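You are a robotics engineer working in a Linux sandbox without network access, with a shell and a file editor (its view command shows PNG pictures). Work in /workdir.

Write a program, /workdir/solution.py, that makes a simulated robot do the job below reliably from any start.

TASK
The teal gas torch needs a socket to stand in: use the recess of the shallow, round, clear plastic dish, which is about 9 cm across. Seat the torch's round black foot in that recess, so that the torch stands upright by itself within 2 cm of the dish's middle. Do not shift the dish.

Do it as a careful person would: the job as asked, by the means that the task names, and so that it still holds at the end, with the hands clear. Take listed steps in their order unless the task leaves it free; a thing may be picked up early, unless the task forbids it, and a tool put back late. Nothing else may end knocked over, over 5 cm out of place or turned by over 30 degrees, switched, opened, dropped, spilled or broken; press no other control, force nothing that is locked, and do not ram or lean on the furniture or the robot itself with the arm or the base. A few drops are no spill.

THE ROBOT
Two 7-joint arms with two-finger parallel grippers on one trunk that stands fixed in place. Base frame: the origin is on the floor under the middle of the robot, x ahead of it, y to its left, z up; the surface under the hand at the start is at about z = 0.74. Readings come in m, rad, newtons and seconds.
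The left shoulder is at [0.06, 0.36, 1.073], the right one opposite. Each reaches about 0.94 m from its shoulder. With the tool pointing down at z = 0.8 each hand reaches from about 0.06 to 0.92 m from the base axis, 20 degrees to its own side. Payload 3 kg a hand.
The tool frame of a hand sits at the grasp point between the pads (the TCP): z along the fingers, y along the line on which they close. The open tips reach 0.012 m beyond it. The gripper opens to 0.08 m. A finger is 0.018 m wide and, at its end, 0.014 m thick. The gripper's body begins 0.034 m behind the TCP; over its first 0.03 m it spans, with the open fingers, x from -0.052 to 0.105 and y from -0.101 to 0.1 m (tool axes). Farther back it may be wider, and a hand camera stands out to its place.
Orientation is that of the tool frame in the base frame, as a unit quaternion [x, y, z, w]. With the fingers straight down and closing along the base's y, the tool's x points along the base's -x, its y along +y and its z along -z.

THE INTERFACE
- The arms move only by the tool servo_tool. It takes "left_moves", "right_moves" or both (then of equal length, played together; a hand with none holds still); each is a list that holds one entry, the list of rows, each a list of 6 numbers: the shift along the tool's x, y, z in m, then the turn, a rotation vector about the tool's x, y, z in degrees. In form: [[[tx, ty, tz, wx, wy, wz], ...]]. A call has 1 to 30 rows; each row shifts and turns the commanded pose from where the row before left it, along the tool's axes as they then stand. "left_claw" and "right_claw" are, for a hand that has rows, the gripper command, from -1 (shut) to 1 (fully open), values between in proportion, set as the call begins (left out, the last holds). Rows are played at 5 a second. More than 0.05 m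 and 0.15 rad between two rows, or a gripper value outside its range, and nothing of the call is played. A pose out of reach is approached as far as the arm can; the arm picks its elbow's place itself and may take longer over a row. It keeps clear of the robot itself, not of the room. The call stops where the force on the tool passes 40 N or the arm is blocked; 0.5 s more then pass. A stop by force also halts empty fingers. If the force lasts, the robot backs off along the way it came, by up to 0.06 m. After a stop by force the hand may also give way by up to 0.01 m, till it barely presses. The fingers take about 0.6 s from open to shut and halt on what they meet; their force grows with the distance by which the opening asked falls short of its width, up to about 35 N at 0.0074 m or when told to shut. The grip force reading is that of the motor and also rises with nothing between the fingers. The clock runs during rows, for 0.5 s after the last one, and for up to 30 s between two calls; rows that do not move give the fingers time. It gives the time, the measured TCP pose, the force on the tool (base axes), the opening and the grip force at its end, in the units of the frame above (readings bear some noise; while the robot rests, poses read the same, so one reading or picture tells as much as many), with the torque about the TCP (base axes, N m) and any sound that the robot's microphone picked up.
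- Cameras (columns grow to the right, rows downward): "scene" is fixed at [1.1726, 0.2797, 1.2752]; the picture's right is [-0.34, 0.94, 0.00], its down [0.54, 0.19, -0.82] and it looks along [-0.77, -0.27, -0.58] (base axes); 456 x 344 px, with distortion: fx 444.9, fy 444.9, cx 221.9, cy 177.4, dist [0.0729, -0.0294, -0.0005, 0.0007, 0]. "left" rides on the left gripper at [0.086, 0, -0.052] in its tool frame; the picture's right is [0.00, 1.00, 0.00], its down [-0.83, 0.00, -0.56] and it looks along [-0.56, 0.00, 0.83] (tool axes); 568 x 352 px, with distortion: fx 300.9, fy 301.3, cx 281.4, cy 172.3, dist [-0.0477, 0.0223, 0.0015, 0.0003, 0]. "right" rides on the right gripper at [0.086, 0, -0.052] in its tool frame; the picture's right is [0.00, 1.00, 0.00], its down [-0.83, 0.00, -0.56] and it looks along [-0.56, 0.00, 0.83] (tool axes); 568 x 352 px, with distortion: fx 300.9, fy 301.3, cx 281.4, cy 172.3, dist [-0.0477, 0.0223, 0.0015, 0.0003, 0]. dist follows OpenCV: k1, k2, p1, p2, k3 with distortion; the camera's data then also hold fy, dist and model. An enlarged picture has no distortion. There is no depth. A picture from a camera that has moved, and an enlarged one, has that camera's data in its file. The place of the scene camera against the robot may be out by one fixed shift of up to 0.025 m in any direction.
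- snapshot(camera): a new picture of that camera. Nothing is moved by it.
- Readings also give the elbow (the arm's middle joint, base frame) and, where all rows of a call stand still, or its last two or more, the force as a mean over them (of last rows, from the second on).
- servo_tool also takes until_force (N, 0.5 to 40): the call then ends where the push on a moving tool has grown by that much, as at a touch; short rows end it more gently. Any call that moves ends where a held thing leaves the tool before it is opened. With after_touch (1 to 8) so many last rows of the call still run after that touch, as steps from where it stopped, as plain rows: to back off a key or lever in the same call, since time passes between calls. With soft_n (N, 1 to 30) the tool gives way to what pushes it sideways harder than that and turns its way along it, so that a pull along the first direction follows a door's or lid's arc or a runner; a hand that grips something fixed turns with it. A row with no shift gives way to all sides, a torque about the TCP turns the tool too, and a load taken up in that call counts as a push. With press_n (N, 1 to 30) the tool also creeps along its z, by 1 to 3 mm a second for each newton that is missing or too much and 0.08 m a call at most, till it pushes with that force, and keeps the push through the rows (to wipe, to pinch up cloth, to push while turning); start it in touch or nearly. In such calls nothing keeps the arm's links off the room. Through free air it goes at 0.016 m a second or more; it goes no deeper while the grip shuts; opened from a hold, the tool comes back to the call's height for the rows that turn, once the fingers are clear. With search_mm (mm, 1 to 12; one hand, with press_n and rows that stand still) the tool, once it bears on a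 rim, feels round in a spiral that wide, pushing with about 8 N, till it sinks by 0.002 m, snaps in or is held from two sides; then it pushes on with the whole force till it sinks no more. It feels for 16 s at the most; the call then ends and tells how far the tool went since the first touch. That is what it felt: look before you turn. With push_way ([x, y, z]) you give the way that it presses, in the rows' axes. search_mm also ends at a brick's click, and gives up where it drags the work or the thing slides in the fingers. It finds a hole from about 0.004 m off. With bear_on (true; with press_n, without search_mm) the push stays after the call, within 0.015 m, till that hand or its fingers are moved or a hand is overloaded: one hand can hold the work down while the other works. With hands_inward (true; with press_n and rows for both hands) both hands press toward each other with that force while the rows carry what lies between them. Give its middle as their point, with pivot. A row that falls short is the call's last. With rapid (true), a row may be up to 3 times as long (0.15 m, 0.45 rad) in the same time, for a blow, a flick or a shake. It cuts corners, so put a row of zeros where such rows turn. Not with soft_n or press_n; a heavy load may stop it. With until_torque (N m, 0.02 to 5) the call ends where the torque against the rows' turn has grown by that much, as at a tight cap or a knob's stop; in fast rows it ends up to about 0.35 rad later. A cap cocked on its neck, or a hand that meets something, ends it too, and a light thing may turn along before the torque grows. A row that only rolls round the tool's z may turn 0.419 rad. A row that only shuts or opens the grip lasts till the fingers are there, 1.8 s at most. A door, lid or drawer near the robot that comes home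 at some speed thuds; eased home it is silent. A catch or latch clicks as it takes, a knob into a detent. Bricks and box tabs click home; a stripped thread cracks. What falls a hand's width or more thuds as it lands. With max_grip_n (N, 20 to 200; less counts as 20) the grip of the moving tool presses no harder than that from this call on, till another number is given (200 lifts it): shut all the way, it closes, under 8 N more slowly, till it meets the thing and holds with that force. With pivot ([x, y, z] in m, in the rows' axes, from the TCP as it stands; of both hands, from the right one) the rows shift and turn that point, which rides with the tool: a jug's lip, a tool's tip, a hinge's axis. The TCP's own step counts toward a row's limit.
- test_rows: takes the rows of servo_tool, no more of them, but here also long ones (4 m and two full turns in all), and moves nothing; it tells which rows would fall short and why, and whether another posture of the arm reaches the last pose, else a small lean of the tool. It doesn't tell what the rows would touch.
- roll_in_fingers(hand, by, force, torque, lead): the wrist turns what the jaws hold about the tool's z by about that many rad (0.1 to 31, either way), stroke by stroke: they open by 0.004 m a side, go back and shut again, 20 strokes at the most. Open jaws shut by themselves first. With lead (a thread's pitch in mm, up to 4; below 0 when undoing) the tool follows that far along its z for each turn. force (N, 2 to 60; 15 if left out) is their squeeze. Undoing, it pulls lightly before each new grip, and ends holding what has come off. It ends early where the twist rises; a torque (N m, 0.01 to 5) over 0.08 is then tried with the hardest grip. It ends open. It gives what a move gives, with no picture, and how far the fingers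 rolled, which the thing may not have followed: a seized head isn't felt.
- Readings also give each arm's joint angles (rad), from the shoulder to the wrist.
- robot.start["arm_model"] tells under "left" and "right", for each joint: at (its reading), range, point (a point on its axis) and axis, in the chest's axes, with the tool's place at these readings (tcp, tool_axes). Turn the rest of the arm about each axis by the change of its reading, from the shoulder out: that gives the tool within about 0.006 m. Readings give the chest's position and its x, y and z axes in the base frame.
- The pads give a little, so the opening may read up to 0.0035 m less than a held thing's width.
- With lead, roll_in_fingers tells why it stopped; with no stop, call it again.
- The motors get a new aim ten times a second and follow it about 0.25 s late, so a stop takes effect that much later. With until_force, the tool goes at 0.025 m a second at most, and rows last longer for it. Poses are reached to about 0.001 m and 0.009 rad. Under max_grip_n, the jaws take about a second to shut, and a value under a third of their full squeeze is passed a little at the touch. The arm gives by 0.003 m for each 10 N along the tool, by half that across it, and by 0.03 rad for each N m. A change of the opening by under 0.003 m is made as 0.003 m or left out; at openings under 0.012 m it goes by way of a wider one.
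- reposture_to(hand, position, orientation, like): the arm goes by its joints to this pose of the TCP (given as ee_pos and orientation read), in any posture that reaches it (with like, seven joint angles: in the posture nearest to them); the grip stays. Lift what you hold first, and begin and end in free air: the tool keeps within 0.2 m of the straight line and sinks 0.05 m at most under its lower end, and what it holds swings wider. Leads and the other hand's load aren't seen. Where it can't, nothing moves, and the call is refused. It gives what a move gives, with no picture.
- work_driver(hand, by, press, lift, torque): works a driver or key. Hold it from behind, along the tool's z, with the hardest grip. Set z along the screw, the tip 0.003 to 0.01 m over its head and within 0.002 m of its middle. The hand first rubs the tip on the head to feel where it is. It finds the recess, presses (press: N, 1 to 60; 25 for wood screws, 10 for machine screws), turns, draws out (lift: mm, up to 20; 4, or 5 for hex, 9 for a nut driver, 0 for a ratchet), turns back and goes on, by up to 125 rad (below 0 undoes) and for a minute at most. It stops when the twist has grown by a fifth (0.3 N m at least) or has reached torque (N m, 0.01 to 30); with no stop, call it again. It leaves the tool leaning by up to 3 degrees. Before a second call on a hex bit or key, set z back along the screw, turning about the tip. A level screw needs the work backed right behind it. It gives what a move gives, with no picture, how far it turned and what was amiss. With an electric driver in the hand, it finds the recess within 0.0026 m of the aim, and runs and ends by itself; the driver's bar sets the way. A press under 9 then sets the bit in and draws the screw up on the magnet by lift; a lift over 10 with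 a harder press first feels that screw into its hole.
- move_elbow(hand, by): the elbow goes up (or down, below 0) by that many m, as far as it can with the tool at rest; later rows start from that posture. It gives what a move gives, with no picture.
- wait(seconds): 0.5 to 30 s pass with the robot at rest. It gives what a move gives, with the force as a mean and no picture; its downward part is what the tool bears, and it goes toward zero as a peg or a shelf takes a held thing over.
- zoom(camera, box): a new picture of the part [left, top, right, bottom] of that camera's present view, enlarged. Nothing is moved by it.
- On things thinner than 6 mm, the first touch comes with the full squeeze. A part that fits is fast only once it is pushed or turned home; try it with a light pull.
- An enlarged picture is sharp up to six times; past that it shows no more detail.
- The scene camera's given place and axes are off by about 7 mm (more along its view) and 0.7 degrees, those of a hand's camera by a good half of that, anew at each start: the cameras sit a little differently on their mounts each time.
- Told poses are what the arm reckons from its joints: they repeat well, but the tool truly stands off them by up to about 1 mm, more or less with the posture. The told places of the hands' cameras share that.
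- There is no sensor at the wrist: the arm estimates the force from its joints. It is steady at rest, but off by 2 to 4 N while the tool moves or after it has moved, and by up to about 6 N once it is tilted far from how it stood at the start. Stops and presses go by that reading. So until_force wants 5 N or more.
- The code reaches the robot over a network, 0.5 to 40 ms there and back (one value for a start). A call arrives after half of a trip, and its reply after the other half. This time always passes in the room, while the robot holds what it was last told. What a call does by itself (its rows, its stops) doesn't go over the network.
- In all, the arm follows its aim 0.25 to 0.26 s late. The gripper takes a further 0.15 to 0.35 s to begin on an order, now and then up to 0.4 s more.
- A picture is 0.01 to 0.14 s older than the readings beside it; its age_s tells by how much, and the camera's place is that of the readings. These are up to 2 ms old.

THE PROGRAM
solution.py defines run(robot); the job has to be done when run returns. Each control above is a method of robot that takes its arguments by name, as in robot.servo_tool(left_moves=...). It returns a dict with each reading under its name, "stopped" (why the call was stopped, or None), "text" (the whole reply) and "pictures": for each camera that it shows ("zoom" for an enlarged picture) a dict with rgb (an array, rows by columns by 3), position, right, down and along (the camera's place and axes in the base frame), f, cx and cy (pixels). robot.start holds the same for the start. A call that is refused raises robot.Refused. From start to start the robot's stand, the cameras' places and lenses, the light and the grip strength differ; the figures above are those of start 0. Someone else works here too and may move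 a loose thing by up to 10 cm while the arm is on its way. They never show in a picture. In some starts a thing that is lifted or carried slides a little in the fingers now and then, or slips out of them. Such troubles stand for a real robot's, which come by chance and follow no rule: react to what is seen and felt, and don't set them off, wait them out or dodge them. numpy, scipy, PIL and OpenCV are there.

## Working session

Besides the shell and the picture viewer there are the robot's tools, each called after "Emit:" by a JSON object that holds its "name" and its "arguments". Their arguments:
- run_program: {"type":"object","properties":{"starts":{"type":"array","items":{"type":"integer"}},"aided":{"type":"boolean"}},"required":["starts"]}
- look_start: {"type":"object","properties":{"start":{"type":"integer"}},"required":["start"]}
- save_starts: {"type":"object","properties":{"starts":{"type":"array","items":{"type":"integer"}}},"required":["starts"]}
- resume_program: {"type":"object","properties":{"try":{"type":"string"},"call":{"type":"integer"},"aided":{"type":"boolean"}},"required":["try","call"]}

Start 0 reads:
clock: 0.0
left_ee_pos: [0.616, 0.2608, 1.0459]
left_orientation: [0.001, 1.0, 0.0, 0.0]
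left_wrist_force: [0.0, 0.0, 0.0]
left_torque: [0.0, 0.0, 0.0]
left_width: 0.0799
left_grasp_force: 0.1
left_joint angles: [0.106, 0.073, 0.072, 2.044, -0.007, 1.023, 0.18]
left_elbow: [0.1641, 0.3431, 1.3822]
right_ee_pos: [0.5462, -0.1827, 1.018]
right_orientation: [0.0, 1.0, 0.001, 0.001]
right_wrist_force: [0.0, 0.0, 0.0]
right_torque: [0.0, 0.0, 0.0]
right_width: 0.0799
right_grasp_force: 0.1
right_joint angles: [0.274, -0.03, 0.075, 2.25, 0.003, 0.92, 0.347]
right_elbow: [0.1291, -0.3339, 1.391]
chest position: [-0.0, -0.0, 1.0729]
chest axes: [[1.0, 0.0002, 0.0], [-0.0002, 1.0, 0.0], [0.0, 0.0, 1.0]]
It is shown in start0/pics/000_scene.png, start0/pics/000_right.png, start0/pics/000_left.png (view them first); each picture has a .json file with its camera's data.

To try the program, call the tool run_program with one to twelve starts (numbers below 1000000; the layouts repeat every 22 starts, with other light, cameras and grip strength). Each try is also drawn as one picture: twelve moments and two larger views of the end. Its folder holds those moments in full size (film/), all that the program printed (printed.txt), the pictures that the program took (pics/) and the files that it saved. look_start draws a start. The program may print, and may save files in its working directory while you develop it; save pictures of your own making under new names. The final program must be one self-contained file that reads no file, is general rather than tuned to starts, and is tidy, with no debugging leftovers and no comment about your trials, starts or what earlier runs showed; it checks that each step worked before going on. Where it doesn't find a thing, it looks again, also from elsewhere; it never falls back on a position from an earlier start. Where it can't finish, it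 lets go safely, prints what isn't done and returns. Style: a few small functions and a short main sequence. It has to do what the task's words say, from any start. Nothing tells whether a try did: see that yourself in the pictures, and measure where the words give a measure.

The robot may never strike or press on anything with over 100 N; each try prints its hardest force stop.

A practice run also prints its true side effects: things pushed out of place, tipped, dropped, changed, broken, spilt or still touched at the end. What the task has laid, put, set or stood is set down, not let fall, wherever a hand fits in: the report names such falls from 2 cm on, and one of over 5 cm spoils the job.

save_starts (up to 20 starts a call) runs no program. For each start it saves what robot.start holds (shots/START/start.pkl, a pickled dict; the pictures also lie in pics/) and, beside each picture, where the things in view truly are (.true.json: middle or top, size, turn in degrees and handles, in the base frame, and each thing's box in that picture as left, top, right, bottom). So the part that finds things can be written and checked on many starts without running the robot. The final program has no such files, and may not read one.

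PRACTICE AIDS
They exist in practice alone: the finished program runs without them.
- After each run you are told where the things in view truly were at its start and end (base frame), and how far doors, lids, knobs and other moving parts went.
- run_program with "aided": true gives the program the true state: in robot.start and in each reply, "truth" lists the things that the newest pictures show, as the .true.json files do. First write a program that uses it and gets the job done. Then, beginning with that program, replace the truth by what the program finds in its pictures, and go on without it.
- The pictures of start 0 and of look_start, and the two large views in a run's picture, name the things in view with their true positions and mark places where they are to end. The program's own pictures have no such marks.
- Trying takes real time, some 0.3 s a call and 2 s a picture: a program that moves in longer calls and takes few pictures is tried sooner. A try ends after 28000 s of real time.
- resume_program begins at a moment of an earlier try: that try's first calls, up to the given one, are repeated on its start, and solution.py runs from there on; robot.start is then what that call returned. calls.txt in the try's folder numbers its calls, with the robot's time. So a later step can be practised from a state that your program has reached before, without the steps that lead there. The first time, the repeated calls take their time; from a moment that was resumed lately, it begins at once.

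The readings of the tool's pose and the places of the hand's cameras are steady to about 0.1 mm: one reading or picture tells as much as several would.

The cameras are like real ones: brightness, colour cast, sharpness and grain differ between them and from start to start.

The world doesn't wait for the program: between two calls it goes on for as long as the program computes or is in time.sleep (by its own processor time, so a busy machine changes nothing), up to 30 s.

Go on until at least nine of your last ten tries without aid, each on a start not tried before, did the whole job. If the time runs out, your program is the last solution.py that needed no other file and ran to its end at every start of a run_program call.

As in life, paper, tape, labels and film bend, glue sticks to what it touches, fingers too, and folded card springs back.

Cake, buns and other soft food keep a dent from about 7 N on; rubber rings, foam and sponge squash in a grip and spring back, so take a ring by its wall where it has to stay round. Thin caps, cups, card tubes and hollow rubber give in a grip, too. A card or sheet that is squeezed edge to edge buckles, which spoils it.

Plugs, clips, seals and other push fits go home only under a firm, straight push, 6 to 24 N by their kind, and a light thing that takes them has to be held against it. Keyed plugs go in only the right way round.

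```bash
cd /workdir; ls -laR . | head -60; cat start0/pics/*.json; nproc; python3 -c "import cv2, scipy, numpy; print(cv2.__version__, scipy.__version__, numpy.__version__)"
```

```text
.:
total 16
drwxr-xr-x  4 agent agent 4096 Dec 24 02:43 .
drwxr-xr-x 22 root  root  4096 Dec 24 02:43 ..
drwxr-xr-x  2 agent agent 4096 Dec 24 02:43 pics
drwxr-xr-x  3 agent agent 4096 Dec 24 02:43 start0

./pics:
total 8
drwxr-xr-x 2 agent agent 4096 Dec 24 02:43 .
drwxr-xr-x 4 agent agent 4096 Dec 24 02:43 ..

./start0:
total 12
drwxr-xr-x 3 agent agent 4096 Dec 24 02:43 .
drwxr-xr-x 4 agent agent 4096 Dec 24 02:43 ..
drwxr-xr-x 2 agent agent 4096 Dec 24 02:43 pics

./start0/pics:
total 876
drwxr-xr-x 2 agent agent   4096 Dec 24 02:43 .
drwxr-xr-x 3 agent agent   4096 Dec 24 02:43 ..
-rw-r--r-- 1 agent agent    270 Jan  1  1970 000_left.json
-rw-r--r-- 1 agent agent 327720 Jan  1  1970 000_left.png
-rw-r--r-- 1 agent agent    274 Jan  1  1970 000_right.json
-rw-r--r-- 1 agent agent 301997 Jan  1  1970 000_right.png
-rw-r--r-- 1 agent agent    277 Jan  1  1970 000_scene.json
-rw-r--r-- 1 agent agent 238865 Jan  1  1970 000_scene.png
{"position": [0.5301, 0.2613, 1.098], "right": [0.0018, 1.0, 0.0023], "down": [0.8272, -0.0028, 0.562], "along": [0.562, 0.0009, -0.8272], "f": 300.9, "cx": 281.4, "cy": 172.3, "fy": 301.3, "dist": [-0.0477, 0.0223, 0.0015, 0.0003, 0], "model": "radial", "age_s": 0.112}{"position": [0.4597, -0.1825, 1.0701], "right": [0.0016, 1.0, 0.0028], "down": [0.8267, -0.0029, 0.5628], "along": [0.5628, 0.0015, -0.8267], "f": 300.9, "cx": 281.4, "cy": 172.3, "fy": 301.3, "dist": [-0.0477, 0.0223, 0.0015, 0.0003, 0], "model": "radial", "age_s": 0.129}{"position": [1.1726, 0.2797, 1.2752], "right": [-0.3354, 0.9421, 0.0], "down": [0.5438, 0.1936, -0.8166], "along": [-0.7693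, -0.2739, -0.5773], "f": 444.9, "cx": 221.9, "cy": 177.4, "fy": 444.9, "dist": [0.0729, -0.0294, -0.0005, 0.0007, 0], "model": "radial", "age_s": 0.104}2
4.12.0 1.16.1 2.3.5
```

View /workdir/start0/pics/000_scene.png

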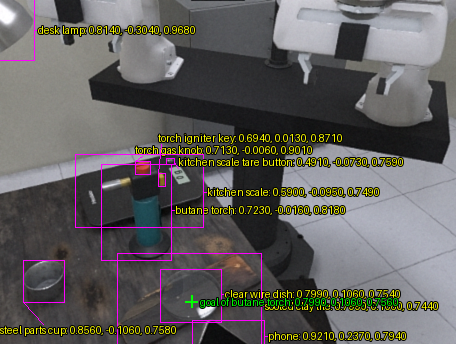

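View /workdir/start0/pics/000_right.png

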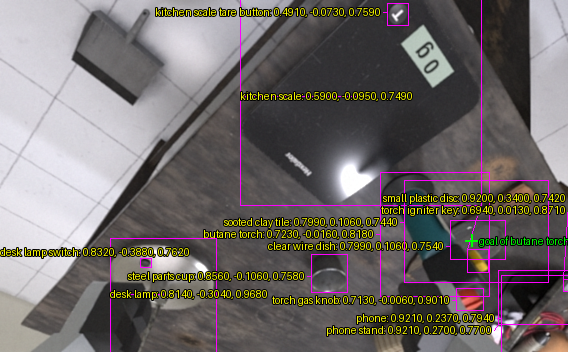

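View /workdir/start0/pics/000_left.png

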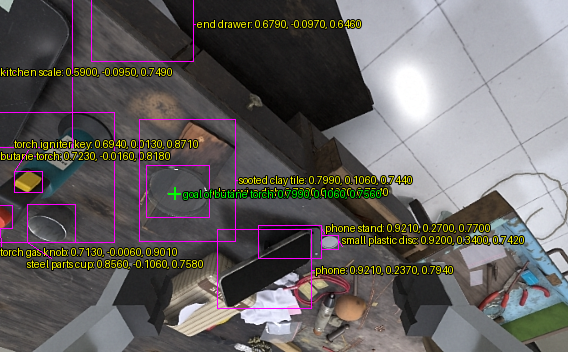

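Emit:
{"name": "save_starts", "arguments": {"starts": [0,1,2,3,4,5,6,7,8,9,10,11,12,13,14,15,16,17,18,19]}}

```text
shots/0: start.pkl, pics/000_scene.true.json, pics/000_right.true.json, pics/000_left.true.json
shots/1: start.pkl, pics/000_scene.true.json, pics/000_right.true.json, pics/000_left.true.json
shots/2: start.pkl, pics/000_scene.true.json, pics/000_right.true.json, pics/000_left.true.json
shots/3: start.pkl, pics/000_scene.true.json, pics/000_right.true.json, pics/000_left.true.json
shots/4: start.pkl, pics/000_scene.true.json, pics/000_right.true.json, pics/000_left.true.json
shots/5: start.pkl, pics/000_scene.true.json, pics/000_right.true.json, pics/000_left.true.json
shots/6: start.pkl, pics/000_scene.true.json, pics/000_right.true.json, pics/000_left.true.json
shots/7: start.pkl, pics/000_scene.true.json, pics/000_right.true.json, pics/000_left.true.json
shots/8: start.pkl, pics/000_scene.true.json, pics/000_right.true.json, pics/000_left.true.json
shots/9: start.pkl, pics/000_scene.true.json, pics/000_right.true.json, pics/000_left.true.json
shots/10: start.pkl, pics/000_scene.true.json, pics/000_right.true.json, pics/000_left.true.json
shots/11: start.pkl, pics/000_scene.true.json, pics/000_right.true.json, pics/000_left.true.json
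shots/12: start.pkl, pics/000_scene.true.json, pics/000_right.true.json, pics/000_left.true.json
shots/13: start.pkl, pics/000_scene.true.json, pics/000_right.true.json, pics/000_left.true.json
shots/14: start.pkl, pics/000_scene.true.json, pics/000_right.true.json, pics/000_left.true.json
shots/15: start.pkl, pics/000_scene.true.json, pics/000_right.true.json, pics/000_left.true.json
shots/16: start.pkl, pics/000_scene.true.json, pics/000_right.true.json, pics/000_left.true.json
shots/17: start.pkl, pics/000_scene.true.json, pics/000_right.true.json, pics/000_left.true.json
shots/18: start.pkl, pics/000_scene.true.json, pics/000_right.true.json, pics/000_left.true.json
shots/19: start.pkl, pics/000_scene.true.json, pics/000_right.true.json, pics/000_left.true.json
```

```bash
cd /workdir; ls -R shots/0; cat shots/0/pics/000_scene.true.json; echo; python3 -c "
import pickle
s=pickle.load(open('shots/0/start.pkl','rb'))
for k,v in s.items():
    if k=='pictures':
        for c,p in v.items(): print(c,{a:(b.shape if a=='rgb' else b) for a,b in p.items()})
    else: print(k,repr(v))
"
```

```text
shots/0:
pics
start.pkl

shots/0/pics:
000_left.json
000_left.png
000_left.true.json
000_right.json
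000_right.png
000_right.true.json
000_scene.json
000_scene.png
000_scene.true.json
{"time_s": 0.0, "things": [{"name": "butane torch", "centre": [0.723, -0.016, 0.818], "size": [0.072, 0.098, 0.156], "yaw": -135.0, "tilt": 0, "foot_top_z": [0.74, 0.896], "box": [101, 164, 171, 260]}, {"name": "clear wire dish", "centre": [0.799, 0.106, 0.754], "size": [0.09, 0.089, 0.011], "yaw": -135.0, "tilt": 0, "foot_top_z": [0.749, 0.76], "box": [160, 269, 221, 322]}, {"name": "torch gas knob", "centre": [0.713, -0.006, 0.901], "handles": [[0.713, -0.006, 0.902]], "moves": "turns", "axis": [0.0, 0.0, 1.0], "pivot": [0.713, -0.006, 0.896], "now": 0.0, "shut_open": [0.0, 120.0], "box": [135, 161, 150, 174]}, {"name": "kitchen scale", "centre": [0.59, -0.095, 0.749], "size": [0.17, 0.22, 0.018], "yaw": -135.0, "tilt": 0, "foot_top_z": [0.74, 0.758], "box": [75, 154, 203, 227]}, {"name": "kitchen scale tare button", "centre": [0.491, -0.073, 0.759], "handles": [[0.491, -0.073, 0.761]], "moves": "slides", "axis": [0.0, 0.0, -1.0], "now": -0.0, "shut_open": [0.0, 0.002], "box": [166, 158, 174, 164]}, {"name": "torch igniter key", "centre": [0.694, 0.013, 0.871], "handles": [[0.691, 0.016, 0.871]], "moves": "slides", "axis": [0.71, -0.71, 0.0], "now": -0.0, "shut_open": [0.0, 0.005], "box": [158, 173, 165, 186]}, {"name": "desk lamp", "centre": [0.814, -0.304, 0.968], "size": [0.17, 0.374, 0.456], "yaw": -135.0, "tilt": 0, "foot_top_z": [0.74, 1.196], "box": [-14, -3, 34, 60]}, {"name": "sooted clay tile", "centre": [0.799, 0.106, 0.744], "size": [0.224, 0.105, 0.009], "yaw": -45.0, "tilt": 0, "foot_top_z": [0.74, 0.749], "box": [117, 253, 261, 355]}, {"name": "phone", "centre": [0.921, 0.237, 0.794], "size": [0.078, 0.162, 0.009], "yaw": -177.0, "tilt": 33, "foot_top_z": [0.746, 0.841], "box":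 [192, 320, 264, 355]}, {"name": "end drawer", "centre": [0.679, -0.097, 0.646], "handles": [[0.519, 0.046, 0.668]], "moves": "slides", "axis": [-0.71, 0.71, 0.0], "now": 0.0, "shut_open": [0.0, 0.32]}, {"name": "steel parts cup", "centre": [0.856, -0.106, 0.758], "size": [0.056, 0.055, 0.036], "yaw": -135.0, "tilt": 0, "foot_top_z": [0.74, 0.776], "box": [23, 260, 64, 302]}, {"name": "phone stand", "centre": [0.921, 0.27, 0.77], "size": [0.076, 0.108, 0.061], "yaw": -177.0, "tilt": 0, "foot_top_z": [0.74, 0.801]}, {"name": "desk lamp switch", "centre": [0.832, -0.388, 0.762], "handles": [[0.832, -0.388, 0.765]], "moves": "slides", "axis": [0.0, 0.0, -1.0], "now": -0.0, "shut_open": [0.0, 0.002]}, {"name": "small plastic disc", "centre": [0.92, 0.34, 0.742], "size": [0.031, 0.031, 0.003], "yaw": -135.0, "tilt": 0, "foot_top_z": [0.74, 0.743]}]}
stopped None
text 'clock: 0.0\nleft_ee_pos: [0.616, 0.2608, 1.0459]\nleft_orientation: [0.001, 1.0, 0.0, 0.0]\nleft_wrist_force: [0.0, 0.0, 0.0]\nleft_torque: [0.0, 0.0, 0.0]\nleft_width: 0.0799\nleft_grasp_force: 0.1\nleft_joint angles: [0.106, 0.073, 0.072, 2.044, -0.007, 1.023, 0.18]\nleft_elbow: [0.1641, 0.3431, 1.3822]\nright_ee_pos: [0.5462, -0.1827, 1.018]\nright_orientation: [0.0, 1.0, 0.001, 0.001]\nright_wrist_force: [0.0, 0.0, 0.0]\nright_torque: [0.0, 0.0, 0.0]\nright_width: 0.0799\nright_grasp_force: 0.1\nright_joint angles: [0.274, -0.03, 0.075, 2.25, 0.003, 0.92, 0.347]\nright_elbow: [0.1291, -0.3339, 1.391]\nchest position: [-0.0, -0.0, 1.0729]\nchest axes: [[1.0, 0.0002, 0.0], [-0.0002, 1.0, 0.0], [0.0, 0.0, 1.0]]'
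clock 0.0
left_ee_pos [0.616, 0.2608, 1.0459]
left_orientation [0.001, 1.0, 0.0, 0.0]
left_wrist_force [0.0, 0.0, 0.0]
left_torque [0.0, 0.0, 0.0]
left_width 0.0799
left_grasp_force 0.1
left_joint angles [0.106, 0.073, 0.072, 2.044, -0.007, 1.023, 0.18]
left_elbow [0.1641, 0.3431, 1.3822]
right_ee_pos [0.5462, -0.1827, 1.018]
right_orientation [0.0, 1.0, 0.001, 0.001]
right_wrist_force [0.0, 0.0, 0.0]
right_torque [0.0, 0.0, 0.0]
right_width 0.0799
right_grasp_force 0.1
right_joint angles [0.274, -0.03, 0.075, 2.25, 0.003, 0.92, 0.347]
right_elbow [0.1291, -0.3339, 1.391]
chest position [-0.0, -0.0, 1.0729]
chest axes [[1.0, 0.0002, 0.0], [-0.0002, 1.0, 0.0], [0.0, 0.0, 1.0]]
scene {'position': array([1.1726, 0.2797, 1.2752]), 'right': array([-0.3354,  0.9421,  0.    ]), 'down': array([ 0.5438,  0.1936, -0.8166]), 'along': array([-0.7693, -0.2739, -0.5773]), 'f': 444.9, 'cx': 221.9, 'cy': 177.4, 'fy': 444.9, 'dist': array([ 0.0729, -0.0294, -0.0005,  0.0007,  0.    ]), 'model': 'radial', 'age_s': 0.104, 'rgb': (344, 456, 3)}
right {'position': array([ 0.4597, -0.1825,  1.0701]), 'right': array([0.0016, 1.    , 0.0028]), 'down': array([ 0.8267, -0.0029,  0.5628]), 'along': array([ 0.5628,  0.0015, -0.8267]), 'f': 300.9, 'cx': 281.4, 'cy': 172.3, 'fy': 301.3, 'dist': array([-0.0477,  0.0223,  0.0015,  0.0003,  0.    ]), 'model': 'radial', 'age_s': 0.129, 'rgb': (352, 568, 3)}
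left {'position': array([0.5301, 0.2613, 1.098 ]), 'right': array([0.0018, 1.    , 0.0023]), 'down': array([ 0.8272, -0.0028,  0.562 ]), 'along': array([ 0.562 ,  0.0009, -0.8272]), 'f': 300.9, 'cx': 281.4, 'cy': 172.3, 'fy': 301.3, 'dist': array([-0.0477,  0.0223,  0.0015,  0.0003,  0.    ]), 'model': 'radial', 'age_s': 0.112, 'rgb': (352, 568, 3)}
arm_model {'left': {'at': [0.10699, 0.07418, 0.07103, 2.04326, -0.00681, 1.02364, 0.17994], 'range': [[-2.86234, 2.86234], [-1.72788, 1.72788], [-2.86234, 2.86234], [0.10472, 3.03687], [-2.86234, 2.86234], [-0.57596, 3.12414], [-3.64774, 2.07694]], 'point': [[0.06, 0.36, 0.0], [0.06, 0.36, 0.0], [0.0833, 0.3575, 0.3151], [0.1642, 0.3429, 0.309], [0.5292, 0.2766, 0.18], [0.5292, 0.2766, 0.18], [0.6159, 0.2608, 0.073]], 'axis': [[0.0, 0.0, -1.0], [0.1069, 0.9943, 0.0], [-0.0737, 0.0079, -0.9973], [0.1769, 0.9842, -0.0053], [-0.8404, 0.1539, 0.5196], [0.1804, 0.9836, 0.0005], [-0.0008, -0.0004, 1.0]], 'slides': [False, False, False, False, False, False, False], 'tcp': [0.616, 0.2608, -0.027], 'tool_axes': [[-1.0, 0.0015, -0.0008], [0.0015, 1.0, 0.0004], [0.0008, 0.0004, -1.0]]}, 'right': {'at': [0.27437, -0.02897, 0.07435, 2.24921, 0.00349, 0.91961, 0.34767], 'range': [[-2.86234, 2.86234], [-1.72788, 1.72788], [-2.86234, 2.86234], [0.10472, 3.03687], [-2.86234, 2.86234], [-0.57596, 3.12414], [-3.64774, 2.07694]], 'point': [[0.06, -0.36, 0.0], [0.06, -0.36, 0.0], [0.0512, -0.3625, 0.3159], [0.1287, -0.3343, 0.3183], [0.4631, -0.2131, 0.1517], [0.4631, -0.2131, 0.1517], [0.546, -0.1831, 0.0449]], 'axis': [[0.0, 0.0, 1.0], [-0.271, 0.9626, 0.0], [-0.0279, -0.0079, 0.9996], [-0.3417, 0.9398, -0.0022], [0.7489, 0.2709, -0.6047], [-0.3398, 0.9405, 0.0006], [0.0015, 0.0011, -1.0]], 'slides': [False, False, False, False, False, False, False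], 'tcp': [0.5462, -0.1829, -0.0551], 'tool_axes': [[-1.0, 0.001, -0.0015], [0.001, 1.0, 0.0011], [0.0015, 0.0011, -1.0]]}}
```

Emit:
{"name": "save_starts", "arguments": {"starts": [20,21,22,23,24,25,26,27,28,29,30,31,32,33,34,35,36,37,38,39]}}

```text
shots/20: start.pkl, pics/000_scene.true.json, pics/000_right.true.json, pics/000_left.true.json
shots/21: start.pkl, pics/000_scene.true.json, pics/000_right.true.json, pics/000_left.true.json
shots/22: start.pkl, pics/000_scene.true.json, pics/000_right.true.json, pics/000_left.true.json
shots/23: start.pkl, pics/000_scene.true.json, pics/000_right.true.json, pics/000_left.true.json
shots/24: start.pkl, pics/000_scene.true.json, pics/000_right.true.json, pics/000_left.true.json
shots/25: start.pkl, pics/000_scene.true.json, pics/000_right.true.json, pics/000_left.true.json
shots/26: start.pkl, pics/000_scene.true.json, pics/000_right.true.json, pics/000_left.true.json
shots/27: start.pkl, pics/000_scene.true.json, pics/000_right.true.json, pics/000_left.true.json
shots/28: start.pkl, pics/000_scene.true.json, pics/000_right.true.json, pics/000_left.true.json
shots/29: start.pkl, pics/000_scene.true.json, pics/000_right.true.json, pics/000_left.true.json
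shots/30: start.pkl, pics/000_scene.true.json, pics/000_right.true.json, pics/000_left.true.json
shots/31: start.pkl, pics/000_scene.true.json, pics/000_right.true.json, pics/000_left.true.json
shots/32: start.pkl, pics/000_scene.true.json, pics/000_right.true.json, pics/000_left.true.json
shots/33: start.pkl, pics/000_scene.true.json, pics/000_right.true.json, pics/000_left.true.json
shots/34: start.pkl, pics/000_scene.true.json, pics/000_right.true.json, pics/000_left.true.json
shots/35: start.pkl, pics/000_scene.true.json, pics/000_right.true.json, pics/000_left.true.json
shots/36: start.pkl, pics/000_scene.true.json, pics/000_right.true.json, pics/000_left.true.json
shots/37: start.pkl, pics/000_scene.true.json, pics/000_right.true.json, pics/000_left.true.json
shots/38: start.pkl, pics/000_scene.true.json, pics/000_right.true.json, pics/000_left.true.json
shots/39: start.pkl, pics/000_scene.true.json, pics/000_right.true.json, pics/000_left.true.json
```

```bash
cd /workdir; mkdir -p dev; cat > dev/tab.py <<'E'
import pickle,json,glob,numpy as np
for i in range(40):
    s=pickle.load(open(f'shots/{i}/start.pkl','rb'))
    T={}
    seen={}
    for c in ['scene','left','right']:
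        for t in json.load(open(f'shots/{i}/pics/000_{c}.true.json'))['things']:
            T[t['name']]=t
            if 'box' in t: seen.setdefault(t['name'],'');seen[t['name']]+=c[0]
    t=T.get('butane torch');d=T.get('clear wire dish')
    print(i,'torch',t and (t['centre'],t['yaw'],t['size'],t['foot_top_z']),seen.get('butane torch'),'dish',d and (d['centre'],d['size'],d['foot_top_z']),seen.get('clear wire dish'),'L',s['left_ee_pos'],'R',s['right_ee_pos'], np.round(s['pictures']['scene']['position'],2), s['pictures']['scene']['rgb'].shape, s['pictures']['left']['rgb'].shape)
    if i<22: print('     ',sorted(set(T)))
E
python3 dev/tab.py
cat > dev/mont.py <<'E'
import pickle,numpy as np,cv2,sys
def fit(im,h):
    return cv2.resize(im,(int(im.shape[1]*h/im.shape[0]),h),interpolation=cv2.INTER_AREA)
for g in range(0,22,4):
    rows=[]
    for i in range(g,g+4):
        s=pickle.load(open(f'shots/{i}/start.pkl','rb'))
        r=np.hstack([fit(s['pictures'][c]['rgb'],352) for c in ['scene','right','left']])
        r=np.ascontiguousarray(r)
        cv2.putText(r,str(i),(5,25),0,0.8,(255,255,0),2)
        rows.append(r)
    W=max(r.shape[1] for r in rows)
    rows=[np.pad(r,((0,0),(0,W-r.shape[1]),(0,0))) for r in rows]
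    cv2.imwrite(f'dev/m{g}.png',np.vstack(rows)[:,:,::-1])
E
python3 dev/mont.py
```

```text
0 torch ([0.723, -0.016, 0.818], -135.0, [0.072, 0.098, 0.156], [0.74, 0.896]) slr dish ([0.799, 0.106, 0.754], [0.09, 0.089, 0.011], [0.749, 0.76]) slr L [0.616, 0.2608, 1.0459] R [0.5462, -0.1827, 1.018] [1.17 0.28 1.28] (344, 456, 3) (352, 568, 3)
      ['butane torch', 'clear wire dish', 'desk lamp', 'desk lamp switch', 'end drawer', 'kitchen scale', 'kitchen scale tare button', 'phone', 'phone stand', 'small plastic disc', 'sooted clay tile', 'steel parts cup', 'torch gas knob', 'torch igniter key']
1 torch ([0.794, -0.087, 0.818], -135.0, [0.072, 0.098, 0.156], [0.74, 0.896]) slr dish ([0.87, 0.036, 0.754], [0.09, 0.089, 0.011], [0.749, 0.76]) slr L [0.6364, 0.2243, 1.0231] R [0.5866, -0.274, 1.0241] [0.87 0.44 1.43] (344, 456, 3) (352, 568, 3)
      ['butane torch', 'clear wire dish', 'desk lamp', 'end drawer', 'kitchen scale', 'kitchen scale tare button', 'phone', 'phone stand', 'sooted clay tile', 'steel parts cup', 'torch gas knob', 'torch igniter key']
2 torch ([0.759, -0.052, 0.818], -135.0, [0.072, 0.098, 0.156], [0.74, 0.896]) slr dish ([0.834, 0.071, 0.754], [0.09, 0.089, 0.011], [0.749, 0.76]) slr L [0.6206, 0.2772, 1.0416] R [0.523, -0.2309, 1.0307] [0.28 0.52 1.29] (344, 456, 3) (352, 568, 3)
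      ['butane torch', 'clear wire dish', 'desk lamp', 'end drawer', 'kitchen scale', 'kitchen scale tare button', 'phone', 'phone stand', 'sooted clay tile', 'torch gas knob', 'torch igniter key']
3 torch ([0.723, -0.016, 0.818], -135.0, [0.072, 0.098, 0.156], [0.74, 0.896]) slr dish ([0.799, 0.106, 0.754], [0.09, 0.089, 0.011], [0.749, 0.76]) slr L [0.5371, 0.2995, 1.0353] R [0.5559, -0.1345, 0.994] [1.06 0.71 1.62] (344, 456, 3) (352, 568, 3)
      ['butane torch', 'clear wire dish', 'desk lamp', 'desk lamp switch', 'end drawer', 'kitchen scale', 'kitchen scale tare button', 'sooted clay tile', 'steel parts cup', 'torch gas knob', 'torch igniter key']
4 torch ([0.794, -0.087, 0.818], -135.0, [0.072, 0.098, 0.156], [0.74, 0.896]) slr dish ([0.87, 0.036, 0.754], [0.09, 0.089, 0.011], [0.749, 0.76]) slr L [0.6367, 0.1822, 1.0208] R [0.5765, -0.218, 1.024] [1.05 0.36 1.38] (344, 456, 3) (352, 568, 3)
      ['butane torch', 'clear wire dish', 'desk lamp', 'end drawer', 'kitchen scale', 'kitchen scale tare button', 'phone', 'phone stand', 'sooted clay tile', 'steel parts cup', 'torch gas knob', 'torch igniter key']
5 torch ([0.759, -0.051, 0.818], -135.0, [0.072, 0.098, 0.156], [0.74, 0.896]) slr dish ([0.834, 0.071, 0.754], [0.09, 0.089, 0.011], [0.749, 0.76]) slr L [0.6072, 0.261, 1.0857] R [0.4734, -0.2039, 1.0105] [1.07 0.78 1.52] (344, 456, 3) (352, 568, 3)
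      ['butane torch', 'clear wire dish', 'end drawer', 'kitchen scale', 'kitchen scale tare button', 'torch gas knob', 'torch igniter key']
6 torch ([0.723, -0.016, 0.818], -135.0, [0.072, 0.098, 0.156], [0.74, 0.896]) slr dish ([0.799, 0.106, 0.754], [0.09, 0.089, 0.011], [0.749, 0.76]) slr L [0.4651, 0.2284, 1.0735] R [0.5205, -0.1508, 0.9857] [1.1  0.71 1.59] (344, 456, 3) (352, 568, 3)
      ['butane torch', 'clear wire dish', 'desk lamp', 'end drawer', 'kitchen scale', 'kitchen scale tare button', 'sooted clay tile', 'steel parts cup', 'torch gas knob', 'torch igniter key']
7 torch ([0.794, -0.087, 0.818], -135.0, [0.072, 0.098, 0.156], [0.74, 0.896]) slr dish ([0.87, 0.036, 0.754], [0.09, 0.089, 0.011], [0.749, 0.76]) slr L [0.478, 0.2434, 1.0187] R [0.5159, -0.184, 1.045] [1.03 0.59 1.75] (344, 456, 3) (352, 568, 3)
      ['butane torch', 'clear wire dish', 'kitchen scale', 'kitchen scale tare button', 'torch gas knob', 'torch igniter key']
8 torch ([0.759, -0.051, 0.818], -135.0, [0.072, 0.098, 0.156], [0.74, 0.896]) slr dish ([0.834, 0.071, 0.754], [0.09, 0.089, 0.011], [0.749, 0.76]) slr L [0.5642, 0.2058, 0.9977] R [0.6279, -0.2519, 1.0906] [0.94 0.44 1.47] (344, 456, 3) (352, 568, 3)
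      ['butane torch', 'clear wire dish', 'desk lamp', 'desk lamp switch', 'kitchen scale', 'kitchen scale tare button', 'phone', 'sooted clay tile', 'steel parts cup', 'torch gas knob', 'torch igniter key']
9 torch ([0.723, -0.016, 0.818], -135.0, [0.072, 0.098, 0.156], [0.74, 0.896]) slr dish ([0.799, 0.106, 0.754], [0.09, 0.089, 0.011], [0.749, 0.76]) slr L [0.4592, 0.2632, 1.0599] R [0.5824, -0.2088, 1.0892] [0.9  0.57 1.4 ] (344, 456, 3) (352, 568, 3)
      ['butane torch', 'clear wire dish', 'desk lamp', 'desk lamp switch', 'kitchen scale', 'kitchen scale tare button', 'steel parts cup', 'torch gas knob', 'torch igniter key']
10 torch ([0.794, -0.087, 0.818], -135.0, [0.072, 0.098, 0.156], [0.74, 0.896]) slr dish ([0.87, 0.036, 0.754], [0.09, 0.089, 0.011], [0.749, 0.76]) slr L [0.4768, 0.2271, 1.0774] R [0.5369, -0.2465, 1.0388] [0.82 0.53 1.41] (344, 456, 3) (352, 568, 3)
      ['butane torch', 'clear wire dish', 'kitchen scale', 'kitchen scale tare button', 'torch gas knob', 'torch igniter key']
11 torch ([0.759, -0.052, 0.818], -135.0, [0.072, 0.098, 0.156], [0.74, 0.896]) slr dish ([0.834, 0.071, 0.754], [0.09, 0.089, 0.011], [0.749, 0.76]) slr L [0.555, 0.215, 0.9893] R [0.622, -0.2704, 1.0164] [0.9  0.93 1.44] (344, 456, 3) (352, 568, 3)
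      ['butane torch', 'clear wire dish', 'desk lamp', 'desk lamp switch', 'end drawer', 'kitchen scale', 'kitchen scale tare button', 'phone', 'sooted clay tile', 'steel parts cup', 'torch gas knob', 'torch igniter key']
12 torch ([0.794, -0.087, 0.818], -135.0, [0.072, 0.098, 0.156], [0.74, 0.896]) slr dish ([0.87, 0.035, 0.754], [0.09, 0.089, 0.011], [0.749, 0.76]) slr L [0.5599, 0.1987, 1.0342] R [0.5547, -0.3111, 1.0206] [1.06 0.27 1.45] (344, 456, 3) (352, 568, 3)
      ['butane torch', 'clear wire dish', 'desk lamp', 'end drawer', 'kitchen scale', 'kitchen scale tare button', 'torch gas knob', 'torch igniter key']
13 torch ([0.759, -0.052, 0.818], -135.0, [0.072, 0.098, 0.156], [0.74, 0.896]) slr dish ([0.834, 0.071, 0.754], [0.09, 0.089, 0.011], [0.749, 0.76]) slr L [0.5207, 0.2037, 1.0011] R [0.6319, -0.2285, 1.0685] [1.11 0.3  1.42] (344, 456, 3) (352, 568, 3)
      ['butane torch', 'clear wire dish', 'desk lamp', 'desk lamp switch', 'end drawer', 'kitchen scale', 'kitchen scale tare button', 'sooted clay tile', 'steel parts cup', 'torch gas knob', 'torch igniter key']
14 torch ([0.794, -0.087, 0.818], -135.0, [0.072, 0.098, 0.156], [0.74, 0.896]) slr dish ([0.87, 0.036, 0.754], [0.09, 0.089, 0.011], [0.749, 0.76]) slr L [0.5877, 0.2903, 0.9911] R [0.602, -0.3165, 0.982] [1.22 0.05 1.37] (344, 456, 3) (352, 568, 3)
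      ['butane torch', 'clear wire dish', 'desk lamp', 'desk lamp switch', 'end drawer', 'kitchen scale', 'kitchen scale tare button', 'steel parts cup', 'torch gas knob', 'torch igniter key']
15 torch ([0.759, -0.051, 0.818], -135.0, [0.072, 0.098, 0.156], [0.74, 0.896]) slr dish ([0.834, 0.071, 0.754], [0.09, 0.089, 0.011], [0.749, 0.76]) slr L [0.5633, 0.2024, 1.0333] R [0.5583, -0.1994, 0.9989] [0.92 0.35 1.47] (344, 456, 3) (352, 568, 3)
      ['butane torch', 'clear wire dish', 'desk lamp', 'desk lamp switch', 'end drawer', 'kitchen scale', 'kitchen scale tare button', 'sooted clay tile', 'steel parts cup', 'torch gas knob', 'torch igniter key']
16 torch ([0.794, -0.087, 0.818], -135.0, [0.072, 0.098, 0.156], [0.74, 0.896]) slr dish ([0.87, 0.036, 0.754], [0.09, 0.089, 0.011], [0.749, 0.76]) slr L [0.465, 0.2253, 1.0125] R [0.5987, -0.2478, 1.0394] [1.21 0.76 1.45] (344, 456, 3) (352, 568, 3)
      ['butane torch', 'clear wire dish', 'desk lamp', 'end drawer', 'kitchen scale', 'kitchen scale tare button', 'steel parts cup', 'torch gas knob', 'torch igniter key']
17 torch ([0.759, -0.051, 0.818], -135.0, [0.072, 0.098, 0.156], [0.74, 0.896]) slr dish ([0.834, 0.071, 0.754], [0.09, 0.089, 0.011], [0.749, 0.76]) slr L [0.4792, 0.2389, 0.9939] R [0.6366, -0.2392, 1.0271] [1.28 0.56 1.63] (344, 456, 3) (352, 568, 3)
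      ['butane torch', 'clear wire dish', 'desk lamp', 'desk lamp switch', 'end drawer', 'kitchen scale', 'kitchen scale tare button', 'steel parts cup', 'torch gas knob', 'torch igniter key']
18 torch ([0.759, -0.051, 0.818], -135.0, [0.072, 0.098, 0.156], [0.74, 0.896]) slr dish ([0.834, 0.071, 0.754], [0.09, 0.089, 0.011], [0.749, 0.76]) slr L [0.5805, 0.2707, 1.0812] R [0.559, -0.2041, 1.0182] [1.12 0.59 1.67] (344, 456, 3) (352, 568, 3)
      ['butane torch', 'clear wire dish', 'desk lamp', 'end drawer', 'kitchen scale', 'kitchen scale tare button', 'steel parts cup', 'torch gas knob', 'torch igniter key']
19 torch ([0.759, -0.051, 0.818], -135.0, [0.072, 0.098, 0.156], [0.74, 0.896]) slr dish ([0.834, 0.071, 0.754], [0.09, 0.089, 0.011], [0.749, 0.76]) slr L [0.5749, 0.2233, 1.0101] R [0.5635, -0.1722, 1.0002] [0.89 0.39 1.46] (344, 456, 3) (352, 568, 3)
      ['butane torch', 'clear wire dish', 'desk lamp', 'end drawer', 'kitchen scale', 'kitchen scale tare button', 'phone', 'sooted clay tile', 'steel parts cup', 'torch gas knob', 'torch igniter key']
20 torch ([0.759, -0.051, 0.818], -135.0, [0.072, 0.098, 0.156], [0.74, 0.896]) slr dish ([0.834, 0.071, 0.754], [0.09, 0.089, 0.011], [0.749, 0.76]) slr L [0.5341, 0.2561, 0.9971] R [0.5556, -0.2145, 0.9993] [1.07 0.35 1.37] (344, 456, 3) (352, 568, 3)
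      ['butane torch', 'clear wire dish', 'desk lamp', 'end drawer', 'kitchen scale', 'kitchen scale tare button', 'sooted clay tile', 'steel parts cup', 'torch gas knob', 'torch igniter key']
21 torch ([0.759, -0.052, 0.818], -135.0, [0.072, 0.098, 0.156], [0.74, 0.896]) slr dish ([0.834, 0.071, 0.754], [0.09, 0.089, 0.011], [0.749, 0.76]) slr L [0.5596, 0.2157, 1.0513] R [0.5088, -0.2319, 1.0095] [ 1.03 -0.46  1.3 ] (344, 456, 3) (352, 568, 3)
      ['butane torch', 'clear wire dish', 'desk lamp', 'end drawer', 'kitchen scale', 'kitchen scale tare button', 'sooted clay tile', 'torch gas knob', 'torch igniter key']
22 torch ([0.723, -0.016, 0.818], -135.0, [0.072, 0.098, 0.156], [0.74, 0.896]) slr dish ([0.799, 0.106, 0.754], [0.09, 0.089, 0.011], [0.749, 0.76]) slr L [0.6398, 0.2499, 0.9827] R [0.5989, -0.161, 1.0301] [ 1.18 -0.17  1.27] (344, 456, 3) (352, 568, 3)
23 torch ([0.794, -0.087, 0.818], -135.0, [0.072, 0.098, 0.156], [0.74, 0.896]) slr dish ([0.87, 0.036, 0.754], [0.09, 0.089, 0.011], [0.749, 0.76]) slr L [0.6498, 0.2211, 1.0381] R [0.5576, -0.2687, 0.9857] [1.09 0.27 1.41] (344, 456, 3) (352, 568, 3)
24 torch ([0.759, -0.051, 0.818], -135.0, [0.072, 0.098, 0.156], [0.74, 0.896]) slr dish ([0.834, 0.071, 0.754], [0.09, 0.089, 0.011], [0.749, 0.76]) slr L [0.5004, 0.1669, 1.0578] R [0.4855, -0.1896, 1.042] [0.83 0.59 1.29] (344, 456, 3) (352, 568, 3)
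25 torch ([0.723, -0.016, 0.818], -135.0, [0.072, 0.098, 0.156], [0.74, 0.896]) slr dish ([0.799, 0.106, 0.754], [0.09, 0.089, 0.011], [0.749, 0.76]) slr L [0.4692, 0.2839, 1.0267] R [0.5044, -0.22, 1.0837] [1.03 0.43 1.39] (344, 456, 3) (352, 568, 3)
26 torch ([0.794, -0.087, 0.818], -135.0, [0.072, 0.098, 0.156], [0.74, 0.896]) slr dish ([0.87, 0.035, 0.754], [0.09, 0.089, 0.011], [0.749, 0.76]) slr L [0.6173, 0.2902, 1.0751] R [0.5789, -0.2042, 1.0038] [0.82 0.55 1.4 ] (344, 456, 3) (352, 568, 3)
27 torch ([0.759, -0.051, 0.818], -135.0, [0.072, 0.098, 0.156], [0.74, 0.896]) slr dish ([0.834, 0.071, 0.754], [0.09, 0.089, 0.011], [0.749, 0.76]) slr L [0.5058, 0.202, 1.0598] R [0.5602, -0.1748, 1.0733] [0.91 0.73 1.66] (344, 456, 3) (352, 568, 3)
28 torch ([0.723, -0.016, 0.818], -135.0, [0.072, 0.098, 0.156], [0.74, 0.896]) slr dish ([0.799, 0.106, 0.754], [0.09, 0.089, 0.011], [0.749, 0.76]) slr L [0.6238, 0.284, 1.0591] R [0.6427, -0.1559, 1.0896] [0.36 0.6  1.26] (344, 456, 3) (352, 568, 3)
29 torch ([0.794, -0.087, 0.818], -135.0, [0.072, 0.098, 0.156], [0.74, 0.896]) slr dish ([0.87, 0.036, 0.754], [0.09, 0.089, 0.011], [0.749, 0.76]) slr L [0.5737, 0.1705, 1.0167] R [0.492, -0.273, 1.0021] [1.22 0.54 1.64] (344, 456, 3) (352, 568, 3)
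30 torch ([0.759, -0.051, 0.818], -135.0, [0.072, 0.098, 0.156], [0.74, 0.896]) slr dish ([0.834, 0.071, 0.754], [0.09, 0.089, 0.011], [0.749, 0.76]) slr L [0.4661, 0.2617, 1.0776] R [0.5907, -0.2716, 1.0856] [1.03 0.28 1.53] (344, 456, 3) (352, 568, 3)
31 torch ([0.723, -0.016, 0.818], -135.0, [0.072, 0.098, 0.156], [0.74, 0.896]) slr dish ([0.799, 0.106, 0.754], [0.09, 0.089, 0.011], [0.749, 0.76]) slr L [0.5149, 0.309, 0.9941] R [0.4881, -0.1839, 1.0269] [0.87 0.44 1.46] (344, 456, 3) (352, 568, 3)
32 torch ([0.794, -0.087, 0.818], -135.0, [0.072, 0.098, 0.156], [0.74, 0.896]) slr dish ([0.87, 0.036, 0.754], [0.09, 0.089, 0.011], [0.749, 0.76]) slr L [0.6616, 0.1873, 1.0125] R [0.5076, -0.2843, 0.9855] [1.11 0.38 1.3 ] (344, 456, 3) (352, 568, 3)
33 torch ([0.759, -0.052, 0.818], -135.0, [0.072, 0.098, 0.156], [0.74, 0.896]) slr dish ([0.834, 0.071, 0.754], [0.09, 0.089, 0.011], [0.749, 0.76]) slr L [0.503, 0.1975, 1.0611] R [0.5653, -0.2827, 1.0735] [1.   0.41 1.44] (344, 456, 3) (352, 568, 3)
34 torch ([0.794, -0.087, 0.818], -135.0, [0.072, 0.098, 0.156], [0.74, 0.896]) slr dish ([0.87, 0.036, 0.754], [0.09, 0.089, 0.011], [0.749, 0.76]) sl L [0.5931, 0.2458, 1.0019] R [0.4744, -0.2637, 1.0228] [1.05 0.36 1.39] (344, 456, 3) (352, 568, 3)
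35 torch ([0.759, -0.052, 0.818], -135.0, [0.072, 0.098, 0.156], [0.74, 0.896]) slr dish ([0.834, 0.071, 0.754], [0.09, 0.089, 0.011], [0.749, 0.76]) slr L [0.4954, 0.2089, 0.9924] R [0.4908, -0.2199, 0.9898] [0.93 0.48 1.38] (344, 456, 3) (352, 568, 3)
36 torch ([0.794, -0.087, 0.818], -135.0, [0.072, 0.098, 0.156], [0.74, 0.896]) slr dish ([0.87, 0.036, 0.754], [0.09, 0.089, 0.011], [0.749, 0.76]) slr L [0.4869, 0.1929, 1.0327] R [0.659, -0.2252, 1.0218] [0.87 0.48 1.43] (344, 456, 3) (352, 568, 3)
37 torch ([0.759, -0.051, 0.818], -135.0, [0.072, 0.098, 0.156], [0.74, 0.896]) slr dish ([0.834, 0.071, 0.754], [0.09, 0.089, 0.011], [0.749, 0.76]) slr L [0.5091, 0.1828, 1.0628] R [0.5363, -0.2812, 1.0157] [1.24 0.62 1.55] (344, 456, 3) (352, 568, 3)
38 torch ([0.794, -0.087, 0.818], -135.0, [0.072, 0.098, 0.156], [0.74, 0.896]) slr dish ([0.87, 0.036, 0.754], [0.09, 0.089, 0.011], [0.749, 0.76]) sl L [0.4876, 0.2277, 0.9955] R [0.4842, -0.2375, 1.078] [1.01 0.4  1.41] (344, 456, 3) (352, 568, 3)
39 torch ([0.759, -0.051, 0.818], -135.0, [0.072, 0.098, 0.156], [0.74, 0.896]) slr dish ([0.834, 0.071, 0.754], [0.09, 0.089, 0.011], [0.749, 0.76]) slr L [0.5266, 0.1903, 1.0826] R [0.5855, -0.1964, 0.9842] [0.75 0.63 1.25] (344, 456, 3) (352, 568, 3)
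```

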